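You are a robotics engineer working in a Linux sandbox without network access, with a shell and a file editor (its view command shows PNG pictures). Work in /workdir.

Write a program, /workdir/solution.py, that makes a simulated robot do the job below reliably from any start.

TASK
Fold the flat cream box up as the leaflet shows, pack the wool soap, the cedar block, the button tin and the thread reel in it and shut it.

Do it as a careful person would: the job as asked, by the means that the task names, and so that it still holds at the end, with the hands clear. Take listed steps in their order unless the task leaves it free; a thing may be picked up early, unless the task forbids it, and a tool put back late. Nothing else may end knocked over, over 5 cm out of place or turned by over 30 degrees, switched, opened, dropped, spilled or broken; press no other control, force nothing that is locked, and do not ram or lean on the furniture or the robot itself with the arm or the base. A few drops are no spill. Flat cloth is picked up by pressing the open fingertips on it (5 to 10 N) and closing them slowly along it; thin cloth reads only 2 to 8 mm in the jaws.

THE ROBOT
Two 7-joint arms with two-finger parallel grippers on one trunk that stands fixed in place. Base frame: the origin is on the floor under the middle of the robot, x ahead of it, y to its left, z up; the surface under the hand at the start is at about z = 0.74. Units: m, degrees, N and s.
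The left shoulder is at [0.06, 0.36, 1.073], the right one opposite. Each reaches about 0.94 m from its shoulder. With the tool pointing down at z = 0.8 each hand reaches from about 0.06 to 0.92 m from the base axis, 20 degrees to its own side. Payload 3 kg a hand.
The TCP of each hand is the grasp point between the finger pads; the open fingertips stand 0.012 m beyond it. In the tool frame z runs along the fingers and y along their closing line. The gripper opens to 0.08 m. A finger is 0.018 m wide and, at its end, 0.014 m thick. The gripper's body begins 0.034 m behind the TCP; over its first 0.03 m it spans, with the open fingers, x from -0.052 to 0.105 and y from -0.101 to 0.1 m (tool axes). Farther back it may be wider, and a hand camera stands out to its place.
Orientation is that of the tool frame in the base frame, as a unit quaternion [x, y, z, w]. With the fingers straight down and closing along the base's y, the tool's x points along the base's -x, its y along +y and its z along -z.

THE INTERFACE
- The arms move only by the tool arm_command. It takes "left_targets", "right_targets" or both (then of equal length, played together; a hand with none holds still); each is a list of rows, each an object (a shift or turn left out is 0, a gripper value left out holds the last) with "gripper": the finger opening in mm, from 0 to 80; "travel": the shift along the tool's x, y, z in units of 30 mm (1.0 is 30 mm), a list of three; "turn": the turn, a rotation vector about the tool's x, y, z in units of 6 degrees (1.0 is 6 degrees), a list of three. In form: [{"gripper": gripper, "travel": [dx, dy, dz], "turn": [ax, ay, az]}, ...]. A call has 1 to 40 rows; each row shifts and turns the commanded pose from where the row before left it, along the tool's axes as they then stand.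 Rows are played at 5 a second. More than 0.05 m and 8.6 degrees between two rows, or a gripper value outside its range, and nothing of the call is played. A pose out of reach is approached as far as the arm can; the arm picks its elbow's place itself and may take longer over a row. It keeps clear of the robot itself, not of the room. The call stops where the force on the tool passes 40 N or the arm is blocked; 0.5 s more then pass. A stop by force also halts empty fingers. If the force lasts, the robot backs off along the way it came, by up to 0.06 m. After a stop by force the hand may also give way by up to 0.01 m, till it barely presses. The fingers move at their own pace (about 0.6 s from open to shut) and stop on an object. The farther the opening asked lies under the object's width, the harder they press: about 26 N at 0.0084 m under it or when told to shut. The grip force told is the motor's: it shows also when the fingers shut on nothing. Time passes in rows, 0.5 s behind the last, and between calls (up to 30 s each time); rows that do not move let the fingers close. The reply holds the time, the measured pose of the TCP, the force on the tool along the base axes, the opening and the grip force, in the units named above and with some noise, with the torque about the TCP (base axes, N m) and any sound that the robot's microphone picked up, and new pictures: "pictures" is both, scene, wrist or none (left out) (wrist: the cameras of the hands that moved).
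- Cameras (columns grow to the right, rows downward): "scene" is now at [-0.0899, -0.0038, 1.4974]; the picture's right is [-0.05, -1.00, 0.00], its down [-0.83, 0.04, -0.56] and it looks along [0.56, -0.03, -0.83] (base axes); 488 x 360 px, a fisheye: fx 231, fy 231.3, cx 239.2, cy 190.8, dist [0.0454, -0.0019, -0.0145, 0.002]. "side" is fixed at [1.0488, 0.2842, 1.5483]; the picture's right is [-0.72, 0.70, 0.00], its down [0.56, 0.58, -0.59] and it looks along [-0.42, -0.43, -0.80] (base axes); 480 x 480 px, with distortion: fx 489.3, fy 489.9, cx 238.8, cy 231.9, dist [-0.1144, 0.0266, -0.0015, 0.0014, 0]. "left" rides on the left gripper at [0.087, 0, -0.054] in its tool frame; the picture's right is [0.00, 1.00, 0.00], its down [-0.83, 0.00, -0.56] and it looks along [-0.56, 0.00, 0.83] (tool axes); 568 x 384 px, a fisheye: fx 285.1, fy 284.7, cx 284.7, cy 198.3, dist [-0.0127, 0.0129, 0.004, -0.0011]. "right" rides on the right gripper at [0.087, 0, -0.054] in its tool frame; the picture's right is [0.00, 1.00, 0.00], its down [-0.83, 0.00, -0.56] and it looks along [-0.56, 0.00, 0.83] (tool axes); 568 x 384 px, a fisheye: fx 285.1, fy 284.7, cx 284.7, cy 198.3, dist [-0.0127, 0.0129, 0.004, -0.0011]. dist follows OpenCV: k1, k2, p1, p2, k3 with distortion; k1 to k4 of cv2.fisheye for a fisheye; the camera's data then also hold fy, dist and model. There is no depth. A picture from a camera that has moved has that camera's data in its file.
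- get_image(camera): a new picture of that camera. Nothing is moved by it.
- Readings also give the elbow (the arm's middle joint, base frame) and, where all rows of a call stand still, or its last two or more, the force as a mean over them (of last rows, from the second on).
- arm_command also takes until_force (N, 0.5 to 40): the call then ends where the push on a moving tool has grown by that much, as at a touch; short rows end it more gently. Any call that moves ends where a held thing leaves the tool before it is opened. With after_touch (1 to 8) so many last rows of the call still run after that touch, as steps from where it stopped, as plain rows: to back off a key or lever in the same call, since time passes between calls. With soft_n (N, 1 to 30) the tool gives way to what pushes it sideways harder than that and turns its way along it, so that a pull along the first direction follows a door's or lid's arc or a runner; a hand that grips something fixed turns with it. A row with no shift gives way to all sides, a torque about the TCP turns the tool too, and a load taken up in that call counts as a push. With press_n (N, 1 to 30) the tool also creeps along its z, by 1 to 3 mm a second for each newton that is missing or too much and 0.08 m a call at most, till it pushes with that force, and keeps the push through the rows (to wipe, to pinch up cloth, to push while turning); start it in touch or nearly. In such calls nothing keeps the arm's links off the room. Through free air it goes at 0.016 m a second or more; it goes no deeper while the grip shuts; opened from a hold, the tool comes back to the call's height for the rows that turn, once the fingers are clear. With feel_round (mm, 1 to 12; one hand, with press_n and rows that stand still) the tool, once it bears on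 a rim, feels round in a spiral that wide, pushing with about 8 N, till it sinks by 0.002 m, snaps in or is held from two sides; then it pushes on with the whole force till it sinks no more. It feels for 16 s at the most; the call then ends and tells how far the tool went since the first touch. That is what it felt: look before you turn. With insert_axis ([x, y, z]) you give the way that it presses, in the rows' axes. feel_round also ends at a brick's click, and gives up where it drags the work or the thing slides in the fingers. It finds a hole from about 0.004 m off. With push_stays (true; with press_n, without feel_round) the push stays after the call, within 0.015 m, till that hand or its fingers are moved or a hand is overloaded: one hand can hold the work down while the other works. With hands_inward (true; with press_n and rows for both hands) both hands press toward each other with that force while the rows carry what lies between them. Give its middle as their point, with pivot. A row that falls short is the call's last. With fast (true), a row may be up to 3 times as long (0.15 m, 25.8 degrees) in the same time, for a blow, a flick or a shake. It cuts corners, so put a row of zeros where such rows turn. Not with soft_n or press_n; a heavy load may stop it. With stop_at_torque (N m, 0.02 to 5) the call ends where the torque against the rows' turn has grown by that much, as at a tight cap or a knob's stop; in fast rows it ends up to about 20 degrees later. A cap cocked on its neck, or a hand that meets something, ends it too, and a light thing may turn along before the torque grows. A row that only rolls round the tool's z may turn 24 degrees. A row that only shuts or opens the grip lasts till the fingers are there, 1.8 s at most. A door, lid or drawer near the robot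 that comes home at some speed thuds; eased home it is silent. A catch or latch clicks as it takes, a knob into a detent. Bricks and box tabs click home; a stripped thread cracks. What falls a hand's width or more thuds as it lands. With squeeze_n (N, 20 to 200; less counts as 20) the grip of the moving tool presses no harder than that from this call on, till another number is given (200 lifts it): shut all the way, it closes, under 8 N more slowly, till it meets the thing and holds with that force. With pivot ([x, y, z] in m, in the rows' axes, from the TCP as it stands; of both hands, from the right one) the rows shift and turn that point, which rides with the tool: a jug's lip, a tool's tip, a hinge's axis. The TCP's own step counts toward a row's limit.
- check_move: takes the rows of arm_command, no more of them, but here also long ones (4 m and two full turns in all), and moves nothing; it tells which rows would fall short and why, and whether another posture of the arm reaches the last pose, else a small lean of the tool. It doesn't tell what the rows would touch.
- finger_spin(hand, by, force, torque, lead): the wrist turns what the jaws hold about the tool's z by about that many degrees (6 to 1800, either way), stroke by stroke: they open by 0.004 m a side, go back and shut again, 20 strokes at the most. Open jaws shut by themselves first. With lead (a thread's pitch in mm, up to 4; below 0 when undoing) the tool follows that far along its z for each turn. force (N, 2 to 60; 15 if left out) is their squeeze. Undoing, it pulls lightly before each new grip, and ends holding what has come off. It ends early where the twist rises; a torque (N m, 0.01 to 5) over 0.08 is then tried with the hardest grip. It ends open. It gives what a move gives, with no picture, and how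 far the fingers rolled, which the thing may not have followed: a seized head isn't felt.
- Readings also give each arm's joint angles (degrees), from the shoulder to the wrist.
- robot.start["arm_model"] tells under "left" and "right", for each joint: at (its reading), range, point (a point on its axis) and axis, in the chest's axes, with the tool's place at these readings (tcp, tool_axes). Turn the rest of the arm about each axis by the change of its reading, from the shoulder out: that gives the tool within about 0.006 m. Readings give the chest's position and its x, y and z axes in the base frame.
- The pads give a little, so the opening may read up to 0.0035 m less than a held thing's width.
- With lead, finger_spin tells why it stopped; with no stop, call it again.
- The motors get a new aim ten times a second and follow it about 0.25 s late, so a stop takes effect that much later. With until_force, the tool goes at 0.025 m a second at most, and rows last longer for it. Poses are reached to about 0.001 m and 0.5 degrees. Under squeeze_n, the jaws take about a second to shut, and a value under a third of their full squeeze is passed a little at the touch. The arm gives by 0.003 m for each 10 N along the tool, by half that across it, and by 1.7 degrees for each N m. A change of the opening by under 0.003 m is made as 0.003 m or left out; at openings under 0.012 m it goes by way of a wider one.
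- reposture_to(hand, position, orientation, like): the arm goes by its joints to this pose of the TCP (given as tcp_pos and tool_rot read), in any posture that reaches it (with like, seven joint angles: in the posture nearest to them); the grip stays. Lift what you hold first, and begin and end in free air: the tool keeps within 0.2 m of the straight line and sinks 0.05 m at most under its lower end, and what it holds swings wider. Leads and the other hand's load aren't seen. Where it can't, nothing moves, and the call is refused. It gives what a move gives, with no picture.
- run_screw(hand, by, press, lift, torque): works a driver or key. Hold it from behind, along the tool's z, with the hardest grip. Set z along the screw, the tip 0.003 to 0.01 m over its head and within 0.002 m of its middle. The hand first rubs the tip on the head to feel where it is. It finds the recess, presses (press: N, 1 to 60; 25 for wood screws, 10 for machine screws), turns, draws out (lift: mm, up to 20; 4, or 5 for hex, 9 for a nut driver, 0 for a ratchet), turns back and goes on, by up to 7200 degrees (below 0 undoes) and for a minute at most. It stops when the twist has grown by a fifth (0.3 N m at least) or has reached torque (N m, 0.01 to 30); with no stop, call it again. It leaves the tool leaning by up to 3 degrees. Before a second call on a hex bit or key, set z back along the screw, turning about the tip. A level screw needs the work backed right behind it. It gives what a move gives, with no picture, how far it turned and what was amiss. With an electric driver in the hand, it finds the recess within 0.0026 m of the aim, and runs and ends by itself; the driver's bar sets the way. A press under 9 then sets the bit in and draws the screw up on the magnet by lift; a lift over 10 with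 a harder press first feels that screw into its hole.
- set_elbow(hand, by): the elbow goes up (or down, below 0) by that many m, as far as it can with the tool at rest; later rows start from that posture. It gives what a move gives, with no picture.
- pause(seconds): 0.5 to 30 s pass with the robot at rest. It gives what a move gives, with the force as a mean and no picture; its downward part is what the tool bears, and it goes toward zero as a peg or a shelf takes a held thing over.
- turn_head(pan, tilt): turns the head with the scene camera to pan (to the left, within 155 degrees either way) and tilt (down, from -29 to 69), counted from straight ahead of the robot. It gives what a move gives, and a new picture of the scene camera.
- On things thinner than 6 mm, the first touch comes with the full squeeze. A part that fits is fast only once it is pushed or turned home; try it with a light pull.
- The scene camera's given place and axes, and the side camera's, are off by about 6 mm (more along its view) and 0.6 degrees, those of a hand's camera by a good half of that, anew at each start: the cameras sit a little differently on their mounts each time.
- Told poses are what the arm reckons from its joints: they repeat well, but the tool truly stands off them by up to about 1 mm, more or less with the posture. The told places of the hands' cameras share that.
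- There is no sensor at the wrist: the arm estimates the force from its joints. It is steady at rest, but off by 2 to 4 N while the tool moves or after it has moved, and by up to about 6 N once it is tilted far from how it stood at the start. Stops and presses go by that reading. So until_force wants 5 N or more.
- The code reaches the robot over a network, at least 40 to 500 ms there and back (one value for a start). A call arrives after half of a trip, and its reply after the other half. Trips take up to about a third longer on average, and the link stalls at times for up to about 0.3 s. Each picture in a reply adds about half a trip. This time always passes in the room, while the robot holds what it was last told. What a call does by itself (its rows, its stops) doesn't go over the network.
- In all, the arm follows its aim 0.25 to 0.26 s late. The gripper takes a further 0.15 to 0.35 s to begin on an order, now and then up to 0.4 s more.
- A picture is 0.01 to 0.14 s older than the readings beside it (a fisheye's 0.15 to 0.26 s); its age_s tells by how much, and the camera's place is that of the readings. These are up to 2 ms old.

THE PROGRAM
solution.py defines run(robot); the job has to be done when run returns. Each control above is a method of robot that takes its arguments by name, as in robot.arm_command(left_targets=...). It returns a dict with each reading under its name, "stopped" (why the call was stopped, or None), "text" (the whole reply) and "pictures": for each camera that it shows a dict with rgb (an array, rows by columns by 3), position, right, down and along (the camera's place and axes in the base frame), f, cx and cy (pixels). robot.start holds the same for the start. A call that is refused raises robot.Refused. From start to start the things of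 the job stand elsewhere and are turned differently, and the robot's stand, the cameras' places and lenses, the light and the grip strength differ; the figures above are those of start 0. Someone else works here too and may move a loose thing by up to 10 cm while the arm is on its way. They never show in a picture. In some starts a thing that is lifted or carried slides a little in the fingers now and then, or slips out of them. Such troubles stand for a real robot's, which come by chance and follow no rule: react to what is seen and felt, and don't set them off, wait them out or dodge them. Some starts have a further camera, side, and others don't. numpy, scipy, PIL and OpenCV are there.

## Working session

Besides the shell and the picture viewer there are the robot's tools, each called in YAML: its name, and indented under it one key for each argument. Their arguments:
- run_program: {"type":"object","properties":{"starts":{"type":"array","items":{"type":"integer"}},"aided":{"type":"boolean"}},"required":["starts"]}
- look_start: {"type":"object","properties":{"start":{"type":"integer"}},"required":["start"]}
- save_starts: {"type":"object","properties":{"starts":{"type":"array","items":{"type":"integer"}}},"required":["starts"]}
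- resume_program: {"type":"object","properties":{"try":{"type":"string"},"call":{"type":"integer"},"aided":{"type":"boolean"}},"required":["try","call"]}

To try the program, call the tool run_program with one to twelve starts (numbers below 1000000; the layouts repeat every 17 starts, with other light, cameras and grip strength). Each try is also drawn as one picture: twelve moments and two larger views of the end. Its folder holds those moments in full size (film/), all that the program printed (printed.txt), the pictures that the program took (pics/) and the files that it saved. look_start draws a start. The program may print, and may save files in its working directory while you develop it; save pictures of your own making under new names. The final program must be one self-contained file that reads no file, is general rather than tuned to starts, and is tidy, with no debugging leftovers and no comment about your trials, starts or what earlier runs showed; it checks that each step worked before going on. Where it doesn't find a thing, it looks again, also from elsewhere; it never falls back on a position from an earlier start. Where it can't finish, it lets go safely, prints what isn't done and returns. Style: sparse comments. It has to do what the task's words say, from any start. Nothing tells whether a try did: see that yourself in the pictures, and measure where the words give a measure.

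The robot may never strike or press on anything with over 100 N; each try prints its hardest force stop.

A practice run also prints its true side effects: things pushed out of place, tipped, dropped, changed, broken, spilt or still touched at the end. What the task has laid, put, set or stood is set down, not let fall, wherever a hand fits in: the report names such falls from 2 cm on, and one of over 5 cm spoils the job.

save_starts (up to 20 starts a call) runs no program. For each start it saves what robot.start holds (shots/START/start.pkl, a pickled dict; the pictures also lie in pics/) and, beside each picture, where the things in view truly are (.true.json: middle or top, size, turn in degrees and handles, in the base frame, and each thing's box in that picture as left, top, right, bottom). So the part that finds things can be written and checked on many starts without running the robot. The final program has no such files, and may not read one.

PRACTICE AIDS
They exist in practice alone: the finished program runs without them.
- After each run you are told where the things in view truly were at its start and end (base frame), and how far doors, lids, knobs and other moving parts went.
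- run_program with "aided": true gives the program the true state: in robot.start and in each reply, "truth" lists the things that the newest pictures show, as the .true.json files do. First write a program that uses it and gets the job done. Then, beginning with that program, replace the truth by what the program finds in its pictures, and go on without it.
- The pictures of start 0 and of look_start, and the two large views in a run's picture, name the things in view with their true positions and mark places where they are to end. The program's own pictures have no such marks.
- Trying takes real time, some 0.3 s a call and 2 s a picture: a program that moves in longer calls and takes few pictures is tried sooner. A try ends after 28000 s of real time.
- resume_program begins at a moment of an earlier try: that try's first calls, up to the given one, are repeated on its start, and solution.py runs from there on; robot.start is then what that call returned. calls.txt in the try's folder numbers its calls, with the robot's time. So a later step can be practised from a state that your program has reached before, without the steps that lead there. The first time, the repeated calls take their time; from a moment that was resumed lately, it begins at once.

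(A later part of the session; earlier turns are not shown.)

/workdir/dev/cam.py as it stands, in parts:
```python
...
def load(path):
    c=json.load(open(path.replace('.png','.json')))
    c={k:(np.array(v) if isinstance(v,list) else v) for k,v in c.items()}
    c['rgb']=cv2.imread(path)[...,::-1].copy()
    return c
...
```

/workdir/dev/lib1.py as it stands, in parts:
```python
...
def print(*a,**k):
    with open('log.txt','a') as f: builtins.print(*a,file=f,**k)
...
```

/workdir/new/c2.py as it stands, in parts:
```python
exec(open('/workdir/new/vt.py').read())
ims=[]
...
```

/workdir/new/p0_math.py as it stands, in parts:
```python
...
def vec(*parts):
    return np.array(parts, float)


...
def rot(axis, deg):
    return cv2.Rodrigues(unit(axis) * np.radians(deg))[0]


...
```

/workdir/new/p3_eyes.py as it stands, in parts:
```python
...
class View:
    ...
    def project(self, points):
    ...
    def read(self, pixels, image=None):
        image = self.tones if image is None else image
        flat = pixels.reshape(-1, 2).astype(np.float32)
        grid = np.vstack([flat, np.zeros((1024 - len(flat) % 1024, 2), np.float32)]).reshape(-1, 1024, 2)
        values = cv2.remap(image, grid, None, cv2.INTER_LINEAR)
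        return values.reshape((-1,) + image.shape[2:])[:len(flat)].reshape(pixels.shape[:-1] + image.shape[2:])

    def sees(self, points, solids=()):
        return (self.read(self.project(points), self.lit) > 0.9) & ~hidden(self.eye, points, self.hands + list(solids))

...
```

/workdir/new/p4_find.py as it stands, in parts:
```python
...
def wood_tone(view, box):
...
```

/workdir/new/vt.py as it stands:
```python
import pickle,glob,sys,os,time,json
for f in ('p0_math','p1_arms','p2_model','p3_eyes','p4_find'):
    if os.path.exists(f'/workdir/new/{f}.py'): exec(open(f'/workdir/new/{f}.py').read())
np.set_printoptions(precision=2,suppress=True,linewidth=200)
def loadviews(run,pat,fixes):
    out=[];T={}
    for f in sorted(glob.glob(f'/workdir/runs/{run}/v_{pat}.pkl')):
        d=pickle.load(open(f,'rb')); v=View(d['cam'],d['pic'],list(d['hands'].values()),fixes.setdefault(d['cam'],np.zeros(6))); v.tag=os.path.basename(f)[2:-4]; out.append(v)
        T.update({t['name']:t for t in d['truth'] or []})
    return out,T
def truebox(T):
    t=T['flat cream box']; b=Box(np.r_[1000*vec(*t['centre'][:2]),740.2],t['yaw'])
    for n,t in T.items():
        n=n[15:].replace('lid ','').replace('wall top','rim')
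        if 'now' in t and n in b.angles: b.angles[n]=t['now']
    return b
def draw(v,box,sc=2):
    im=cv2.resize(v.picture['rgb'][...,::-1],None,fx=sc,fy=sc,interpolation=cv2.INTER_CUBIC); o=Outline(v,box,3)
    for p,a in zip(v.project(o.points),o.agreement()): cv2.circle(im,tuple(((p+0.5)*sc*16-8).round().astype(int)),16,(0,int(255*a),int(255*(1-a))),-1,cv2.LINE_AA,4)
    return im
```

```bash
cd /workdir/dev; cat g_fold.py g_front.py g_lid.py; echo ------; tail -40 ../runs/082_start0/solution.py; cat lg mont.py
```

```text
def wall_point(th,r):
    c,n=cs(th); return np.array([r*c+1.5*n,1.5+r*n-1.5*c])
class Fold:
    def __init__(s,job,h,name,hinge,out,L,cam,places,leans=(14,20),push=12,g=0):
        s.j,s.b,s.box,s.h,s.name,s.hinge,s.out,s.L,s.cam=job,job.b,job.box,h,name,hinge,out,L,cam
        s.places,s.leans,s.push,s.off=places,leans,push,0; s.g=g
    def frame(s,k,al):
        R0=upright(s.cam)
        if s.g: al=min(al,0.4*al)
        return lean(s.out,al)@lean(s.cam,s.leans[k])@R0,V(8,-(12.8+s.g/2)*np.sign(R0[:,1]@s.out),12)
    def pose(s,k,q,al):
        return s.box.pose(s.hinge+(s.places[k]+s.out*(q[0]+s.off)+Z*q[1])/1000,*s.frame(k,al))
    def tip(s,k):
        p,R=s.b.meas(s.h); q=(s.box.B.T@(p+R@s.frame(k,0)[1]-s.box.o)-s.hinge)*1000
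        return np.array([q@s.out-s.off,q[2]])
    def edge(s,k,th,al,F,drop=0,N=0):
        c,n=cs(th); q=wall_point(th,s.L)-drop*np.array(cs(90-al))
        return s.b.loaded(s.h,s.pose(k,q,al),s.box.B@(s.out*c+Z*n)*F+N*Z)
    def keys(s):
        P=s.pose(0,(s.L+8,0),-3)
        return [P,s.pose(0,(s.L+4,22),6),s.pose(1,(s.L+2,20),10),s.pose(1,wall_point(150,0.72*s.L),0)]
    def first(s):
        b,h,L=s.b,s.h,s.L
        P=s.pose(0,(L+4,0),-3); s.j.enter(h,P,s.g,d=0.04)
        b.go(h,up(P,0.002),b.loaded(h,P,3*Z),step=0.005)
        for F in (7,s.push,s.push,s.push):
            b.go(h,s.edge(0,0,-3,F,N=3),step=0.003); d=s.tip(0)[0]-L; s.off+=d
            if F>7 and d>-0.8: break
        s.j.log(h,'touch %.1f %.1f'%(s.off,d))
        b.go(h,*[s.edge(0,th,np.interp(th,[8,42],[-3,8]),s.push) for th in range(4,47,6)])
        d=b.give(h)@s.box.B@s.out*1000; s.j.log(h,'lifted %.1f'%d)
        b.go(h,s.pose(0,(L+4,22),5),s.pose(1,(L+6,14),0))
        return d>1
    def second(s,t0,top,dwell):
        b,h,L=s.b,s.h,s.L
        x,z=wall_point(t0,L); d0=min(max(z-1,0),0.36*L)
        P=s.pose(1,(x+6,z-d0),0)
        if np.linalg.norm(P[0]-b.aim[h][0])>0.025: s.j.enter(h,P,s.g,d=0.04)
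        way=[P]
        for th in np.arange(t0,85,7):
            way.append(s.edge(1,th,np.interp(th,[20,45,60,90],[0,10,10,0]),np.interp(th,[35,70],[9,0]),np.interp(th,[45,75],[d0,0.28*L])))
        for th in np.linspace(min(92,top),top,int((top-92)/8)+2):
            c,n=cs(th); way.append(b.loaded(h,s.pose(1,wall_point(th,0.72*L),0),s.box.B@(s.out*n-Z*c)*np.interp(th,[92,140],[4,8])))
        b.go(h,*way,step=0.008); b.rep=b.r.pause(seconds=dwell); s.j.log(h,'over %s'%np.round(s.tip(1)-wall_point(top,0.72*L),1))
        b.go(h,*[s.pose(1,wall_point(th,0.72*L),0) for th in np.linspace(top,60,6)],s.pose(1,(L*0.8,55),0),pictures='wrist')
SHOULDER={'left':np.array([0.06,0.36,1.073]),'right':np.array([0.06,-0.36,1.073])}
def leeway(poses):
    wrist={h:P[0]-0.207*P[1][:,2] for h,P in poses.items()}; room=[]
    for h,P in poses.items():
        d=SHOULDER[h]-wrist[h]; z=P[1][:,2]
        room.append(0.712-np.linalg.norm(d-0.088*unit(d-d@z*z)))
        for k in set(poses)-{h}:
            v=(wrist[k]-wrist[h])[:2]; t=np.clip(v@d[:2]/(d[:2]@d[:2]),0,1)
            room.append(np.linalg.norm(v-t*d[:2])-0.16)
    return min(room)
def stance(s,h,x,y,tilt):
    return s.box.pose(V(x,y,3),lean(s.side[h],tilt)@upright(s.side[h]),V(8,0,12))
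def fold_panel(s,options,top,goal,dwell=10):
    b=s.b
    room=[min(leeway({f.h:P,H:stance(s,H,x,y[i>1],21)}) for i,P in enumerate(f.keys())) for f,H,x,y,g in options]
    options=[options[i] for i in np.argsort(room)[::-1]]; print('room',np.round(room,3))
    t0=0
    for attempt in range(6):
        f,H,x,y,g=options[0]
        def pin(k):
            if H in s.held and s.at==y[k]: return
            if H in s.held: s.unhold(H,False)
            s.hold(H,x,y[k],tilt=21,g=g,d=0.04*(k==0),N=28,side=-4.5*f.out); s.at=y[k]
        try:
            pin(t0>9)
            if t0>9 or f.first(): pin(1); f.second(t0 if t0>9 else 17,top,dwell)
            else: b.go(f.h,up(b.aim[f.h],0.045),pictures='wrist'); f.push+=1
        except Abort:
            if b.rep['stopped']: s.withdraw(); raise
            options.reverse()
            s.withdraw(); s.look('wrist')
        s.box.set(b.rep); f.off=0; s.log(f.h,'done'); t0=s.angle(f.name)
        if t0>goal: break
    s.withdraw()
    if t0<=goal: raise Abort()
def sides(s,top=160):
    for sx in (1,-1):
        name=('right' if sx>0 else 'left')+' side'
        fold_panel(s,[(Fold(s,W,name,V(81.3*sx,0,0),sx*X,38.2,s.side[W],(12*s.side[W],42*s.side[W])),H,-14*sx,(50*s.side[H][1],)*2,80) for W,H in (HANDS[::-1],HANDS)],top,82)
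def chain(f,t,i,r):
    p=np.array([-66,1.5])
    for a,l in ((f,39.4),(f+t,7),(f+t+i,r)):
        c,n=cs(a); p=p+l*np.array([-c,n])
    return p-1.5*np.array([n,c])
class Front:
    L=81.8; G=44; T=12.8
    def __init__(s,j):
        s.j,s.b,s.box,s.h=j,j.b,j.box,j.F; s.off=0
        s.R0=upright(X*np.sign((s.box.B@X)[0])*-1); s.sg=np.sign(s.R0[1,1])
    def pose(s,y,z,al=0,g=None):
        g=s.G if g is None else g
        return s.box.pose(V(0,y-s.off,z),lean(-Y,al)@s.R0,V(0,(s.T+g/2)*s.sg,12))+(g,)
    def tip(s):
        p,R=s.b.meas(s.h); g=s.b.rep[s.h+'_opening']*1000
        return (s.box.B.T@(p+R@V(0,(s.T+g/2)*s.sg,12)-s.box.o)*1000)[1:]+(s.off,0)
    def edge(s,th,al,F,N=0,drop=0):
        c,n=cs(th); x,z=wall_point(th,s.L)
        return s.b.loaded(s.h,s.pose(-66-x,z-drop,al),s.box.B@(-Y*c+Z*n)*F+N*Z)
    def log(s,t): s.j.log(s.h,t+' %s ff=%.0f'%(np.round(s.tip(),1),s.b.rep[s.h+'_finger_force']))
    def lift(s):
        b,h=s.b,s.h; Fr=7
        P=s.pose(-152,0,-3); s.j.enter(h,P,s.G,d=0.02)
        b.go(h,up(P,0.002),b.loaded(h,P,3*Z),step=0.005)
        for k in range(3):
            b.go(h,s.edge(0,-3,Fr,N=3),step=0.003); d=-66-s.L-s.tip()[0]; s.off+=d
            if d>-0.8: break
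        s.log('touch %.1f'%s.off)
        b.go(h,*[s.edge(th,np.interp(th,[5,40],[-3,10]),np.interp(th,[20,45],[Fr,5])) for th in range(4,45,5)]); s.log('lifted')
        b.go(h,s.pose(-152,40,3),s.pose(-156,12,0),pictures='wrist'); s.log('rest')
    def rise(s):
        b,h=s.b,s.h
        s.box.set(b.rep); A=truth_angles(b.rep); E=chain(A['front wall'],A['wall top'],A['inner wall'],35.6)
        th0=np.degrees(np.arctan2(E[1],-66-E[0])); m=5; r=35.6-m
        b.go(h,s.pose(E[0]-4,E[1]-m,0),*[s.edge(th,0,5,drop=m) for th in np.linspace(th0,27,4)],step=0.008); s.log('again')
        b.go(h,*[s.pose(*(chain(*q,35.6)-(-0.7,m)),0) for q in ((19,24,12),(21,38,12),(25,53,12))],step=0.005); s.log('bent')
        W=[((34,54,12,r),0),((44,55,12,r),3),((54,55,12,r),6),((62,56,12,r),6),((70,58,12,r),5),((75,62,12,r),4)]
        b.go(h,*[s.pose(*chain(*q),al) for q,al in W],step=0.005,pictures='wrist'); s.log('over')
        j=s.j; P=j.held.pop(j.K); b.go(j.K,up(P,0.004),(P[0]+s.box.B@V(0,35,8),P[1]),(P[0]+s.box.B@V(0,70,70),P[1]),step=0.02); s.log('alone')
    def pads(s,yi,z,yo):
        return s.pose(yi+s.T,z,0,yi-yo)
    def roll(s):
        b,h=s.b,s.h
        for q in [(-51,54,-92),(-46,47,-85),(-43,41,-80),(-42,33,-76),(-42,26,-73),(-42,19,-70),(-42,13,-70),(-42,8,-70),(-47,8,-69),(-52,8,-68),(-57,8,-67),(-60,8,-65),(-62,8,-62)]:
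            b.go(h,s.pads(*q),step=0.004,pictures='wrist' if q[1] in (26,13) or q[0] in (-52,-62) else 'none'); s.log(str(q))
        b.go(h,s.pads(-50,8,-75),s.pads(-50,8,-75),pictures='wrist'); s.log('open')
        b.go(h,s.pads(-25,8,-85),s.pads(-25,8,-85),s.pads(-25,70,-85),step=0.01,pictures='both'); s.log('left')
def front(j):
    j.hold(j.K,0,52,tilt=24,g=0,N=24,d=0.02)
    f=Front(j); f.lift(); f.rise(); f.roll()
def tow(j,d,turn=0):
    b,box,h=j.b,j.box,j.F
    R0=upright(-X*np.sign((box.B@X)[0]))
    P=box.pose(V(0,-62.5,16),R0,V(0,0,12))
    b.go(h,up(P,0.07),g=36); b.go(h,P,step=0.012); b.go(h,P,g=2); j.log(h,'pinch')
    T=rot(Z,turn); Q=(box.o+box.B@d+T@(P[0]-box.o),T@P[1])
    b.go(h,Q,step=0.008,ang=3); b.go(h,Q,g=36); b.go(h,up(Q,0.07),step=0.02,pictures='both'); j.log(h,'towed'); box.set(b.rep)
def wings(j,top=160):
    for sx in (1,-1):
        name=('right' if sx>0 else 'left')+' lid wing'
        fold_panel(j,[(Fold(j,j.K,name,V(76.8*sx,0,0),sx*X,30.2,Y,(187*Y,200*Y)),j.F,-14*sx,(126,126),80),
                      (Fold(j,j.F,name,V(76.8*sx,0,0),sx*X,30.2,-Y,(160*Y,152*Y),leans=(8,8)),j.K,-14*sx,(215,215),80)][:1],top,85)
def flap(j):
    k=np.sign((j.box.B@X)[0])
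    fold_panel(j,[(Fold(j,j.K,'lid flap',V(0,227.3,0),Y,33.2,-k*X,(-54*k*X,)*2,leans=(12,12),push=14,g=70),j.F,14*k,(148,148),50)],92,40,dwell=0.5)
def lid_point(bk,l,r,f=None,rf=0):
    p=np.array([66.5,1.5])
    for a,d in ((bk,39.8),(bk+l,r))+(() if f is None else ((bk+l+f,rf),)):
        c,n=cs(a); p=p+d*np.array([c,n])
    return p+1.5*np.array([n,-c])
def behind(j,q,al,g=0,inner=False):
    R0=upright(-X*np.sign((j.box.B@X)[0])); sg=np.sign(R0[1,1])
    return j.box.pose(V(0,*q),lean(Y,al)@R0,V(0,-sg*(g/2+12.8*(not inner)),12))+(g,)
def hold_rim(j,N=20):
    b,box=j.b,j.box
    P=box.pose(V(0,-63.5,42.7),lean(-Y,40)@upright(-Y),V(8.5,0,12))
    b.go(j.F,(P[0]+box.B@V(0,-12,50),P[1]),g=70); b.go(j.F,up(P,0.008),step=0.012); b.go(j.F,b.loaded(j.F,P,N*Z),step=0.004); j.held[j.F]=P; j.log(j.F,'hold')
    return P
def back_wall(j):
    b,box,h=j.b,j.box,j.K
    hold_rim(j)
    R0=upright(-X*np.sign((box.B@X)[0]))
    def at(th,out=0,r=14):
        al=np.interp(th,[0,25,90],[15,12,-32])
        q=np.array([66.5,1.5])+(160.8+0.7)*np.array(cs(th))+r*np.array(cs(90-al))+out*np.array(cs(-al))
        return box.pose(V(0,*q),lean(Y,al)@R0,V(0,0,12))
    b.go(h,at(0,6,70),g=44); b.go(h,at(0,6,16),step=0.012); b.go(h,at(0),g=24); b.go(h,at(0),g=0); j.log(h,'pinch')
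    for W in (range(2,30,4),range(30,62,4),range(62,91,4)):
        b.go(h,*[at(t) for t in W],pictures='wrist'); j.log(h,'rise')
    b.rep=b.r.pause(seconds=8); j.angle('back wall'); j.angle('lid'); print(j.ang)
    b.go(h,*[at(t) for t in range(86,49,-4)]); j.log(h,'down'); b.go(h,at(50),g=50,pictures='wrist'); j.log(h,'open')
    b.go(h,at(50,0,70),step=0.015,pictures='both'); j.log(h,'left')
def shut(j):
    b,box,h=j.b,j.box,j.K; G=60; al=30
    F=lambda y,z,a:box.pose(V(0,y,z),lean(-Y,a)@upright(-Y),V(-8.5,0,12))
    P=j.held.get(j.F) or hold_rim(j)
    on=lambda bk,l,r,g=0:behind(j,lid_point(bk,l,r),al,g)
    b.go(h,up(on(40,0,215),0.03),on(34,0,175)); b.go(h,on(34,0,105),*[on(t,0,105) for t in (45,55,65,75,85)],step=0.02); j.log(h,'raised')
    b.go(h,*[on(90,l,r,G) for l,r in ((5,105),(15,100),(25,95),(35,88),(45,80),(54,74))],step=0.012,pictures='wrist'); j.log(h,'over')
    def down(l,y=68):
        yf=y-G*cs(al)[0]; c,n=cs(90-l)
        if 90-l>al: yf-=12.8*cs(al)[0]
        z=41.3+1.5/c+(66.5-yf)*n/c
        return behind(j,(yf,z),al,G,90-l<=al)
    b.go(h,down(58,71),down(63,70),step=0.005); j.log(h,'63')
    del j.held[j.F]; b.go(j.F,up(P,0.002),F(-85,58,40),F(-90,100,28),step=0.012); j.log(j.F,'aside')
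    tuck=lambda l,f,r,d=0:F(*(lid_point(90,l,121,f,r)+(d,0)),26)
    b.go(j.F,tuck(60,40,19),*[tuck(60,f,18,d) for f,d in ((55,0),(70,0),(85,1),(95,2),(100,3.5))],step=0.006); j.log(j.F,'push')
    for l,k,r in ((65,2.5,17),(70,3,16),(74,3.5,15),(77,4,14),(80,4.5,11)):
        b.play({h:line(b.aim[h],down(l+k),0.0015),j.F:line(b.aim[j.F],tuck(l,100,r,4),0.003)}); j.log(h,'l=%d'%l); j.log(j.F,'      ')
    b.go(j.F,F(-60,54,26),F(-85,62,30),step=0.004); j.log(j.F,'aside')
    for l in (88,92,96,100):
        b.go(h,down(l),step=0.003,pictures='wrist'); j.log(h,'l=%d'%l)
    b.rep=b.r.pause(seconds=10)
    b.go(h,down(92,71),down(80,74),step=0.002,pictures='both'); j.log(h,'eased')
    b.go(h,up(b.aim[h],0.08),step=0.008,pictures='both'); j.log(h,'left')
    j.withdraw(); b.rep=b.r.pause(seconds=20)
------
        al=np.interp(th,[0,25,90],[15,12,-32])
        q=np.array([66.5,1.5])+(160.8+0.7)*np.array(cs(th))+r*np.array(cs(90-al))+out*np.array(cs(-al))
        return box.pose(V(0,*q),lean(Y,al)@R0,V(0,0,12))
    b.go(h,at(0,6,70),g=44); b.go(h,at(0,6,16),step=0.012); b.go(h,at(0),g=24); b.go(h,at(0),g=0); j.log(h,'pinch')
    for W in (range(2,30,4),range(30,62,4),range(62,91,4)):
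        b.go(h,*[at(t) for t in W],pictures='wrist'); j.log(h,'rise')
    b.rep=b.r.pause(seconds=8); j.angle('back wall'); j.angle('lid'); print(j.ang)
    b.go(h,*[at(t) for t in range(86,49,-4)]); j.log(h,'down'); b.go(h,at(50),g=50,pictures='wrist'); j.log(h,'open')
    b.go(h,at(50,0,70),step=0.015,pictures='both'); j.log(h,'left')
def shut(j):
    b,box,h=j.b,j.box,j.K; G=60; al=30
    F=lambda y,z,a:box.pose(V(0,y,z),lean(-Y,a)@upright(-Y),V(-8.5,0,12))
    P=j.held.get(j.F) or hold_rim(j)
    on=lambda bk,l,r,g=0:behind(j,lid_point(bk,l,r),al,g)
    b.go(h,up(on(40,0,215),0.03),on(34,0,175)); b.go(h,on(34,0,105),*[on(t,0,105) for t in (45,55,65,75,85)],step=0.02); j.log(h,'raised')
    b.go(h,*[on(90,l,r,G) for l,r in ((5,105),(15,100),(25,95),(35,88),(45,80),(54,74))],step=0.012,pictures='wrist'); j.log(h,'over')
    def down(l,y=68):
        yf=y-G*cs(al)[0]; c,n=cs(90-l)
        if 90-l>al: yf-=12.8*cs(al)[0]
        z=41.3+1.5/c+(66.5-yf)*n/c
        return behind(j,(yf,z),al,G,90-l<=al)
    b.go(h,down(58,71),down(63,70),step=0.005); j.log(h,'63')
    del j.held[j.F]; b.go(j.F,up(P,0.002),F(-85,58,40),F(-90,100,28),step=0.012); j.log(j.F,'aside')
    tuck=lambda l,f,r,d=0:F(*(lid_point(90,l,121,f,r)+(d,0)),26)
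    b.go(j.F,tuck(60,40,19),*[tuck(60,f,18,d) for f,d in ((55,0),(70,0),(85,1),(95,2),(100,3.5))],step=0.006); j.log(j.F,'push')
    for l,k,r in ((65,2.5,17),(70,3,16),(74,3.5,15),(77,4,14),(80,4.5,11)):
        b.play({h:line(b.aim[h],down(l+k),0.0015),j.F:line(b.aim[j.F],tuck(l,100,r,4),0.003)}); j.log(h,'l=%d'%l); j.log(j.F,'      ')
    b.go(j.F,F(-60,54,26),F(-85,62,30),step=0.004); j.log(j.F,'aside')
    for l in (88,92,96,100):
        b.go(h,down(l),step=0.003,pictures='wrist'); j.log(h,'l=%d'%l)
    b.rep=b.r.pause(seconds=10)
    b.go(h,down(92,71),down(80,74),step=0.002,pictures='both'); j.log(h,'eased')
    b.go(h,up(b.aim[h],0.08),step=0.008,pictures='both'); j.log(h,'left')
    j.withdraw(); b.rep=b.r.pause(seconds=20)
def run(robot):
    j=Job(robot); b=j.b
    try:
        j.look(); back_wall(j); shut(j)
    except Abort: pass
    show(robot.get_image(camera='side'))
#!/bin/bash
d=${1:-$(ls -dt /workdir/runs/*|head -1)}
cat $d/log.txt | sed -E 's/H=\[\] //; s/box=\[//; s/, 0.74[0-9]\]//; s/ t0//' | sed -E "s/,? (${3:-zzz})=[-0-9.]*//g" | cut -c1-${2:-220}
import sys,cv2,numpy as np,glob,os
# usage: mont.py run pattern [cols] [scale] [from] [to]
run=sorted(glob.glob('/workdir/runs/%s*'%sys.argv[1]))[0] if sys.argv[1]!='last' else sorted(glob.glob('/workdir/runs/*'),key=os.path.getmtime)[-1]
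fs=sorted(sum([glob.glob(run+'/'+('' if '/' in p else 'pics/')+p) for p in sys.argv[2].split(',')],[]))
fs=[f for f in fs if f.endswith('png') and not os.path.basename(f).startswith('000_')]
cols=int(sys.argv[3]) if len(sys.argv)>3 else 3
sc=float(sys.argv[4]) if len(sys.argv)>4 else 1
if len(sys.argv)>5: fs=fs[int(sys.argv[5]):int(sys.argv[6]) if len(sys.argv)>6 else None]
ims=[cv2.imread(f) for f in fs]
H=max(i.shape[0] for i in ims); Wd=max(i.shape[1] for i in ims)
out=[]
for f,i in zip(fs,ims):
    c=np.zeros((H,Wd,3),np.uint8); c[:i.shape[0],:i.shape[1]]=i
    c=cv2.resize(c,None,fx=sc,fy=sc,interpolation=cv2.INTER_CUBIC if sc>1 else cv2.INTER_AREA)
    cv2.putText(c,os.path.basename(f)[:-4],(5,18),0,0.6,(0,0,255),2); out.append(c)
while len(out)%cols: out.append(np.zeros_like(out[0]))
cv2.imwrite('/workdir/view/m.png',np.vstack([np.hstack(out[i:i+cols]) for i in range(0,len(out),cols)]))
print(run,len(fs))
```

View /workdir/start0/pics/000_side.png

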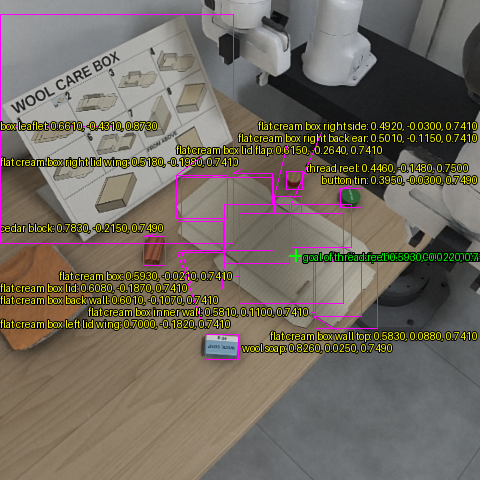

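```bash
cd /workdir; ls shots | tr '\n' ' '; ls shots/0 shots/0/pics; python3 - <<'E'
import json,glob,os
for s in range(17):
    T={}
    for f in glob.glob(f'/workdir/shots/{s}/pics/*.true.json'):
        d=json.load(open(f))
        for t in (d if isinstance(d,list) else d.get('things',[])): T[t['name']]=t
    if s==0: print([k for k in T if not k.startswith('flat cream box ')]); print(T['wool soap'],T['thread reel'])
    o=[]
    for n in ('flat cream box','wool soap','cedar block','button tin','thread reel','box leaflet'):
        t=T.get(n); o.append('%s(%4d,%4d,%4d)'%(n.split()[-1][:4],t['centre'][0]*1000,t['centre'][1]*1000,t.get('yaw',0)) if t else n+'?')
    print(s,' '.join(o))
E
```

```text
0 1 10 11 12 13 14 15 16 2 3 4 5 6 7 8 9 shots/0:
pics
start.pkl

shots/0/pics:
000_left.json
000_left.png
000_left.true.json
000_right.json
000_right.png
000_right.true.json
000_scene.json
000_scene.png
000_scene.true.json
000_side.json
000_side.png
000_side.true.json
['flat cream box', 'wool soap', 'cedar block', 'button tin', 'thread reel', 'box leaflet']
{'name': 'wool soap', 'centre': [0.826, 0.025, 0.749], 'size': [0.056, 0.036, 0.019], 'yaw': -48.0, 'tilt': 0, 'foot_top_z': [0.74, 0.759], 'box': [143, 196, 177, 230]} {'name': 'thread reel', 'centre': [0.446, -0.148, 0.75], 'size': [0.032, 0.032, 0.021], 'yaw': 32.0, 'tilt': 0, 'foot_top_z': [0.74, 0.761], 'box': [9, -14, 49, 30]}
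0 box( 593, -21,-175) soap( 826,  25, -48) bloc( 783,-215,-140) tin( 395, -30,  49) reel( 446,-148,  32) leaf( 661,-431,-180)
1 box( 626, -14,-172) soap( 839, -43,  42) bloc( 793,  32, -13) tin( 420,  98,  77) reel( 426,-133, 128) leaf( 614,-450,-171)
2 box( 574,  49,-166) soap( 779,-116,-115) bloc( 876,  96,   6) tin( 393,-112, -81) reel( 385, 127,  25) leaf( 567,-400, 168)
3 box( 524, -79, 169) soap( 826,  -3, -10) bloc( 705,-220, 149) tin( 360, -13, -80) reel( 336,-148, 123) box leaflet?
4 box( 627,  84,  -8) soap( 792,-119, 122) bloc( 829, 187, -78) tin( 454, 202, -39) reel( 449,  60,-165) leaf( 708,-378, 167)
5 box( 611,   8, 154) soap( 883,  84,  78) bloc( 776, -58,  86) tin( 377, -31, -28) reel( 403,  71, -82) box leaflet?
6 box( 642,  14, 157) soap( 834, 102, 171) bloc( 825, -99, 134) tin( 393,  32, 109) reel( 484,  82,  93) leaf( 616,-431,-165)
7 box( 593, 107,-180) soap( 833, -11, 116) bloc( 814, 106, -40) tin( 410, 187, -52) reel( 399, -24, 178) leaf( 584,-370,-174)
8 box( 553,  43,-178) soap( 828, -59,  -1) bloc( 793,-144,   5) tin( 335, 140, 158) reel( 363, -63, -16) leaf( 549,-414,-173)
9 box( 631,-127, 159) soap( 770,-280,  99) bloc( 855,-137,  16) tin( 407, -63,  78) reel( 393,-203,  90) leaf( 619,-488,-172)
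10 box( 627, -90, 164) soap( 857,-115, 164) bloc( 802,  28,  41) tin( 401, -46,  71) reel( 447,-124, -50) leaf( 654,-546,-171)
11 box( 568, -14,-156) soap( 827, -49,-120) bloc( 770,  67,-134) tin( 406, -89,-109) reel( 355,-213,-114) leaf( 560,-425, 179)
12 box( 560, -50,-178) soap( 867,-113,-159) bloc( 793,-148,  89) tin( 405,-161,-135) reel( 410,-265,  53) box leaflet?
13 box( 659,   4,-172) soap( 873,-105, 101) bloc( 862,  55,-150) tin( 529, 156,-141) reel( 451, 157,-153) box leaflet?
14 box( 585,-102, 166) soap( 800, -14,  -3) bloc( 749,-266, -28) tin( 431,  -4,  24) reel( 396,-222,  -8) leaf( 590,-488, 173)
15 box( 684,  75, 160) soap( 853, -43,  25) bloc( 878, 155,-126) tin( 482, 121, -70) reel( 478, -25,  47) leaf( 641,-350, 168)
16 box( 567,   8,-179) soap( 740, 134,  75) bloc( 742, -42, -28) tin( 409, 180, 114) reel( 373, -77, -69) leaf( 586,-394, 169)
```

```bash
cd /workdir/new; cat > c3.py <<'E'
exec(open('/workdir/new/vt.py').read())
rows=[]
for name in ('thread reel','button tin','wool soap','cedar block'):
  for runs in (('083_start0','083_start9'),('084_start4','084_start15')) if name=='thread reel' else (('083_start9','084_start15'),):
    row=[]
    for run in runs:
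        fx={}; V,T=loadviews(run,'*',fx); P=1000*vec(*T[name]['centre'])
        C=[v for v in V if v.sees(P[None])[0]]
        C.sort(key=lambda v:np.linalg.norm(v.eye-P)); C=C[:4]+[v for v in C if v.camera=='scene']
        while len(C)<5: C.append(C[-1])
        for v in C[:5]:
            u=v.project(P); r=45*v.picture['f']/np.linalg.norm(v.eye-P)
            M=np.array([[r/60,0,u[0]-r],[0,r/60,u[1]-r]])
            im=cv2.warpAffine(v.picture['rgb'][...,::-1],M,(120,120),flags=cv2.INTER_CUBIC|cv2.WARP_INVERSE_MAP).copy()
            d=v.eye-P; cv2.putText(im,'%d %d'%(np.linalg.norm(d),np.degrees(np.arccos(d[2]/np.linalg.norm(d)))),(2,10),0,0.35,(255,255,255))
            row.append(im)
    rows.append(np.hstack(row))
cv2.imwrite('/workdir/view/m.png',np.vstack(rows))
E
python3 c3.py
```

```text
(no output)
```

View /workdir/view/m.png

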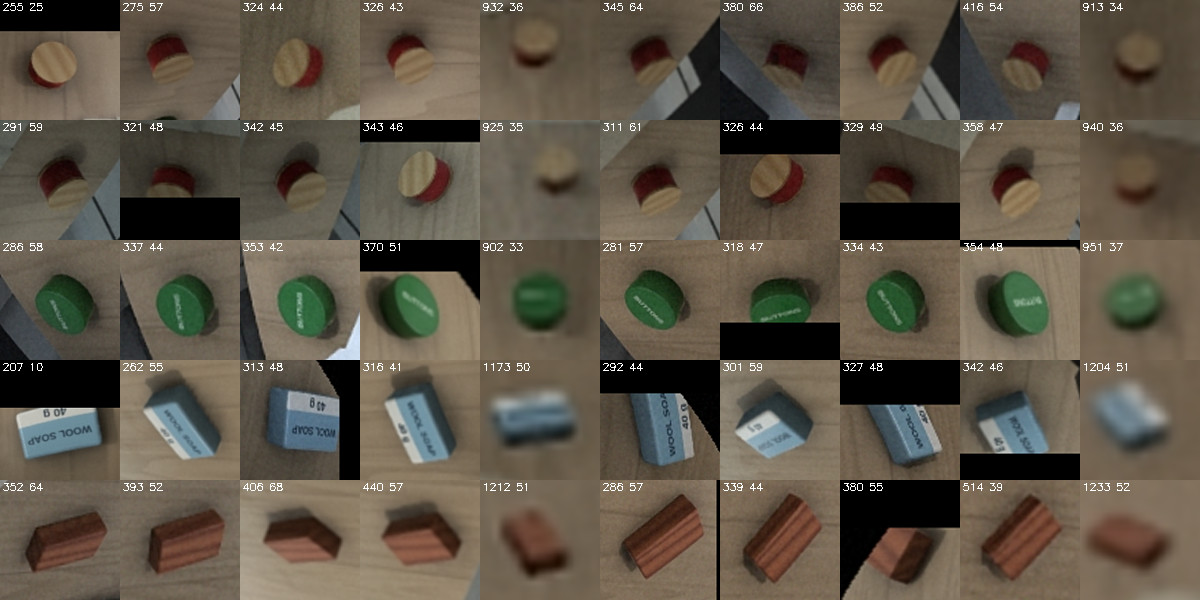

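```bash
cd /workdir/new; python3 - <<'E'
exec(open('/workdir/new/vt.py').read())
for run in ('083_start0','083_start9','084_start4','084_start15','084_start11'):
    fx={}; V,T=loadviews(run,'*',fx); b=truebox(T)
    for c in ('scene','left','right'):
        W=np.array([wood_tone(v,b) for v in V if v.camera==c]); print(run,c,W.mean(0),W.std(0))
# soap top, straightened
ims=[]
for run in ('083_start9','084_start15','083_start0','084_start4'):
    fx={}; V,T=loadviews(run,'*',fx); t=T['wool soap']; P=1000*vec(*t['centre']); P[2]=759.2
    v=min([v for v in V if v.sees(P[None])[0]],key=lambda v:np.linalg.norm(v.eye-P))
    g=np.stack(np.meshgrid(np.arange(-40,40,0.25),np.arange(-30,30,0.25),[0]),-1)[:,:,0]@rot(Z,t['yaw']).T+P
    ims.append(cv2.remap(v.picture['rgb'][...,::-1],v.project(g).astype(np.float32),None,cv2.INTER_CUBIC))
cv2.imwrite('/workdir/view/m.png',np.hstack(ims))
E
```

```text
083_start0 scene [ 4.75  0.11 -0.19] [0. 0. 0.]
083_start0 left [ 4.75  0.09 -0.2 ] [0.06 0.   0.  ]
083_start0 right [ 4.74  0.12 -0.17] [0.09 0.01 0.01]
083_start9 scene [ 4.52  0.12 -0.2 ] [0. 0. 0.]
083_start9 left [ 4.69  0.09 -0.14] [0.14 0.   0.  ]
083_start9 right [ 4.64  0.12 -0.2 ] [0.11 0.   0.01]
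084_start4 scene [ 4.55  0.07 -0.15] [0. 0. 0.]
084_start4 left [ 4.76  0.02 -0.13] [0.05 0.   0.01]
084_start4 right [ 4.49  0.05 -0.16] [0.1  0.01 0.01]
084_start15 scene [ 4.58  0.15 -0.21] [0. 0. 0.]
084_start15 left [ 4.54  0.14 -0.21] [0.09 0.   0.  ]
084_start15 right [ 4.59  0.11 -0.2 ] [0.11 0.   0.01]
084_start11 scene [ 4.63  0.15 -0.2 ] [0. 0. 0.]
084_start11 left [ 4.7   0.15 -0.21] [0.09 0.   0.01]
084_start11 right [ 4.64  0.15 -0.21] [0.08 0.01 0.01]
```

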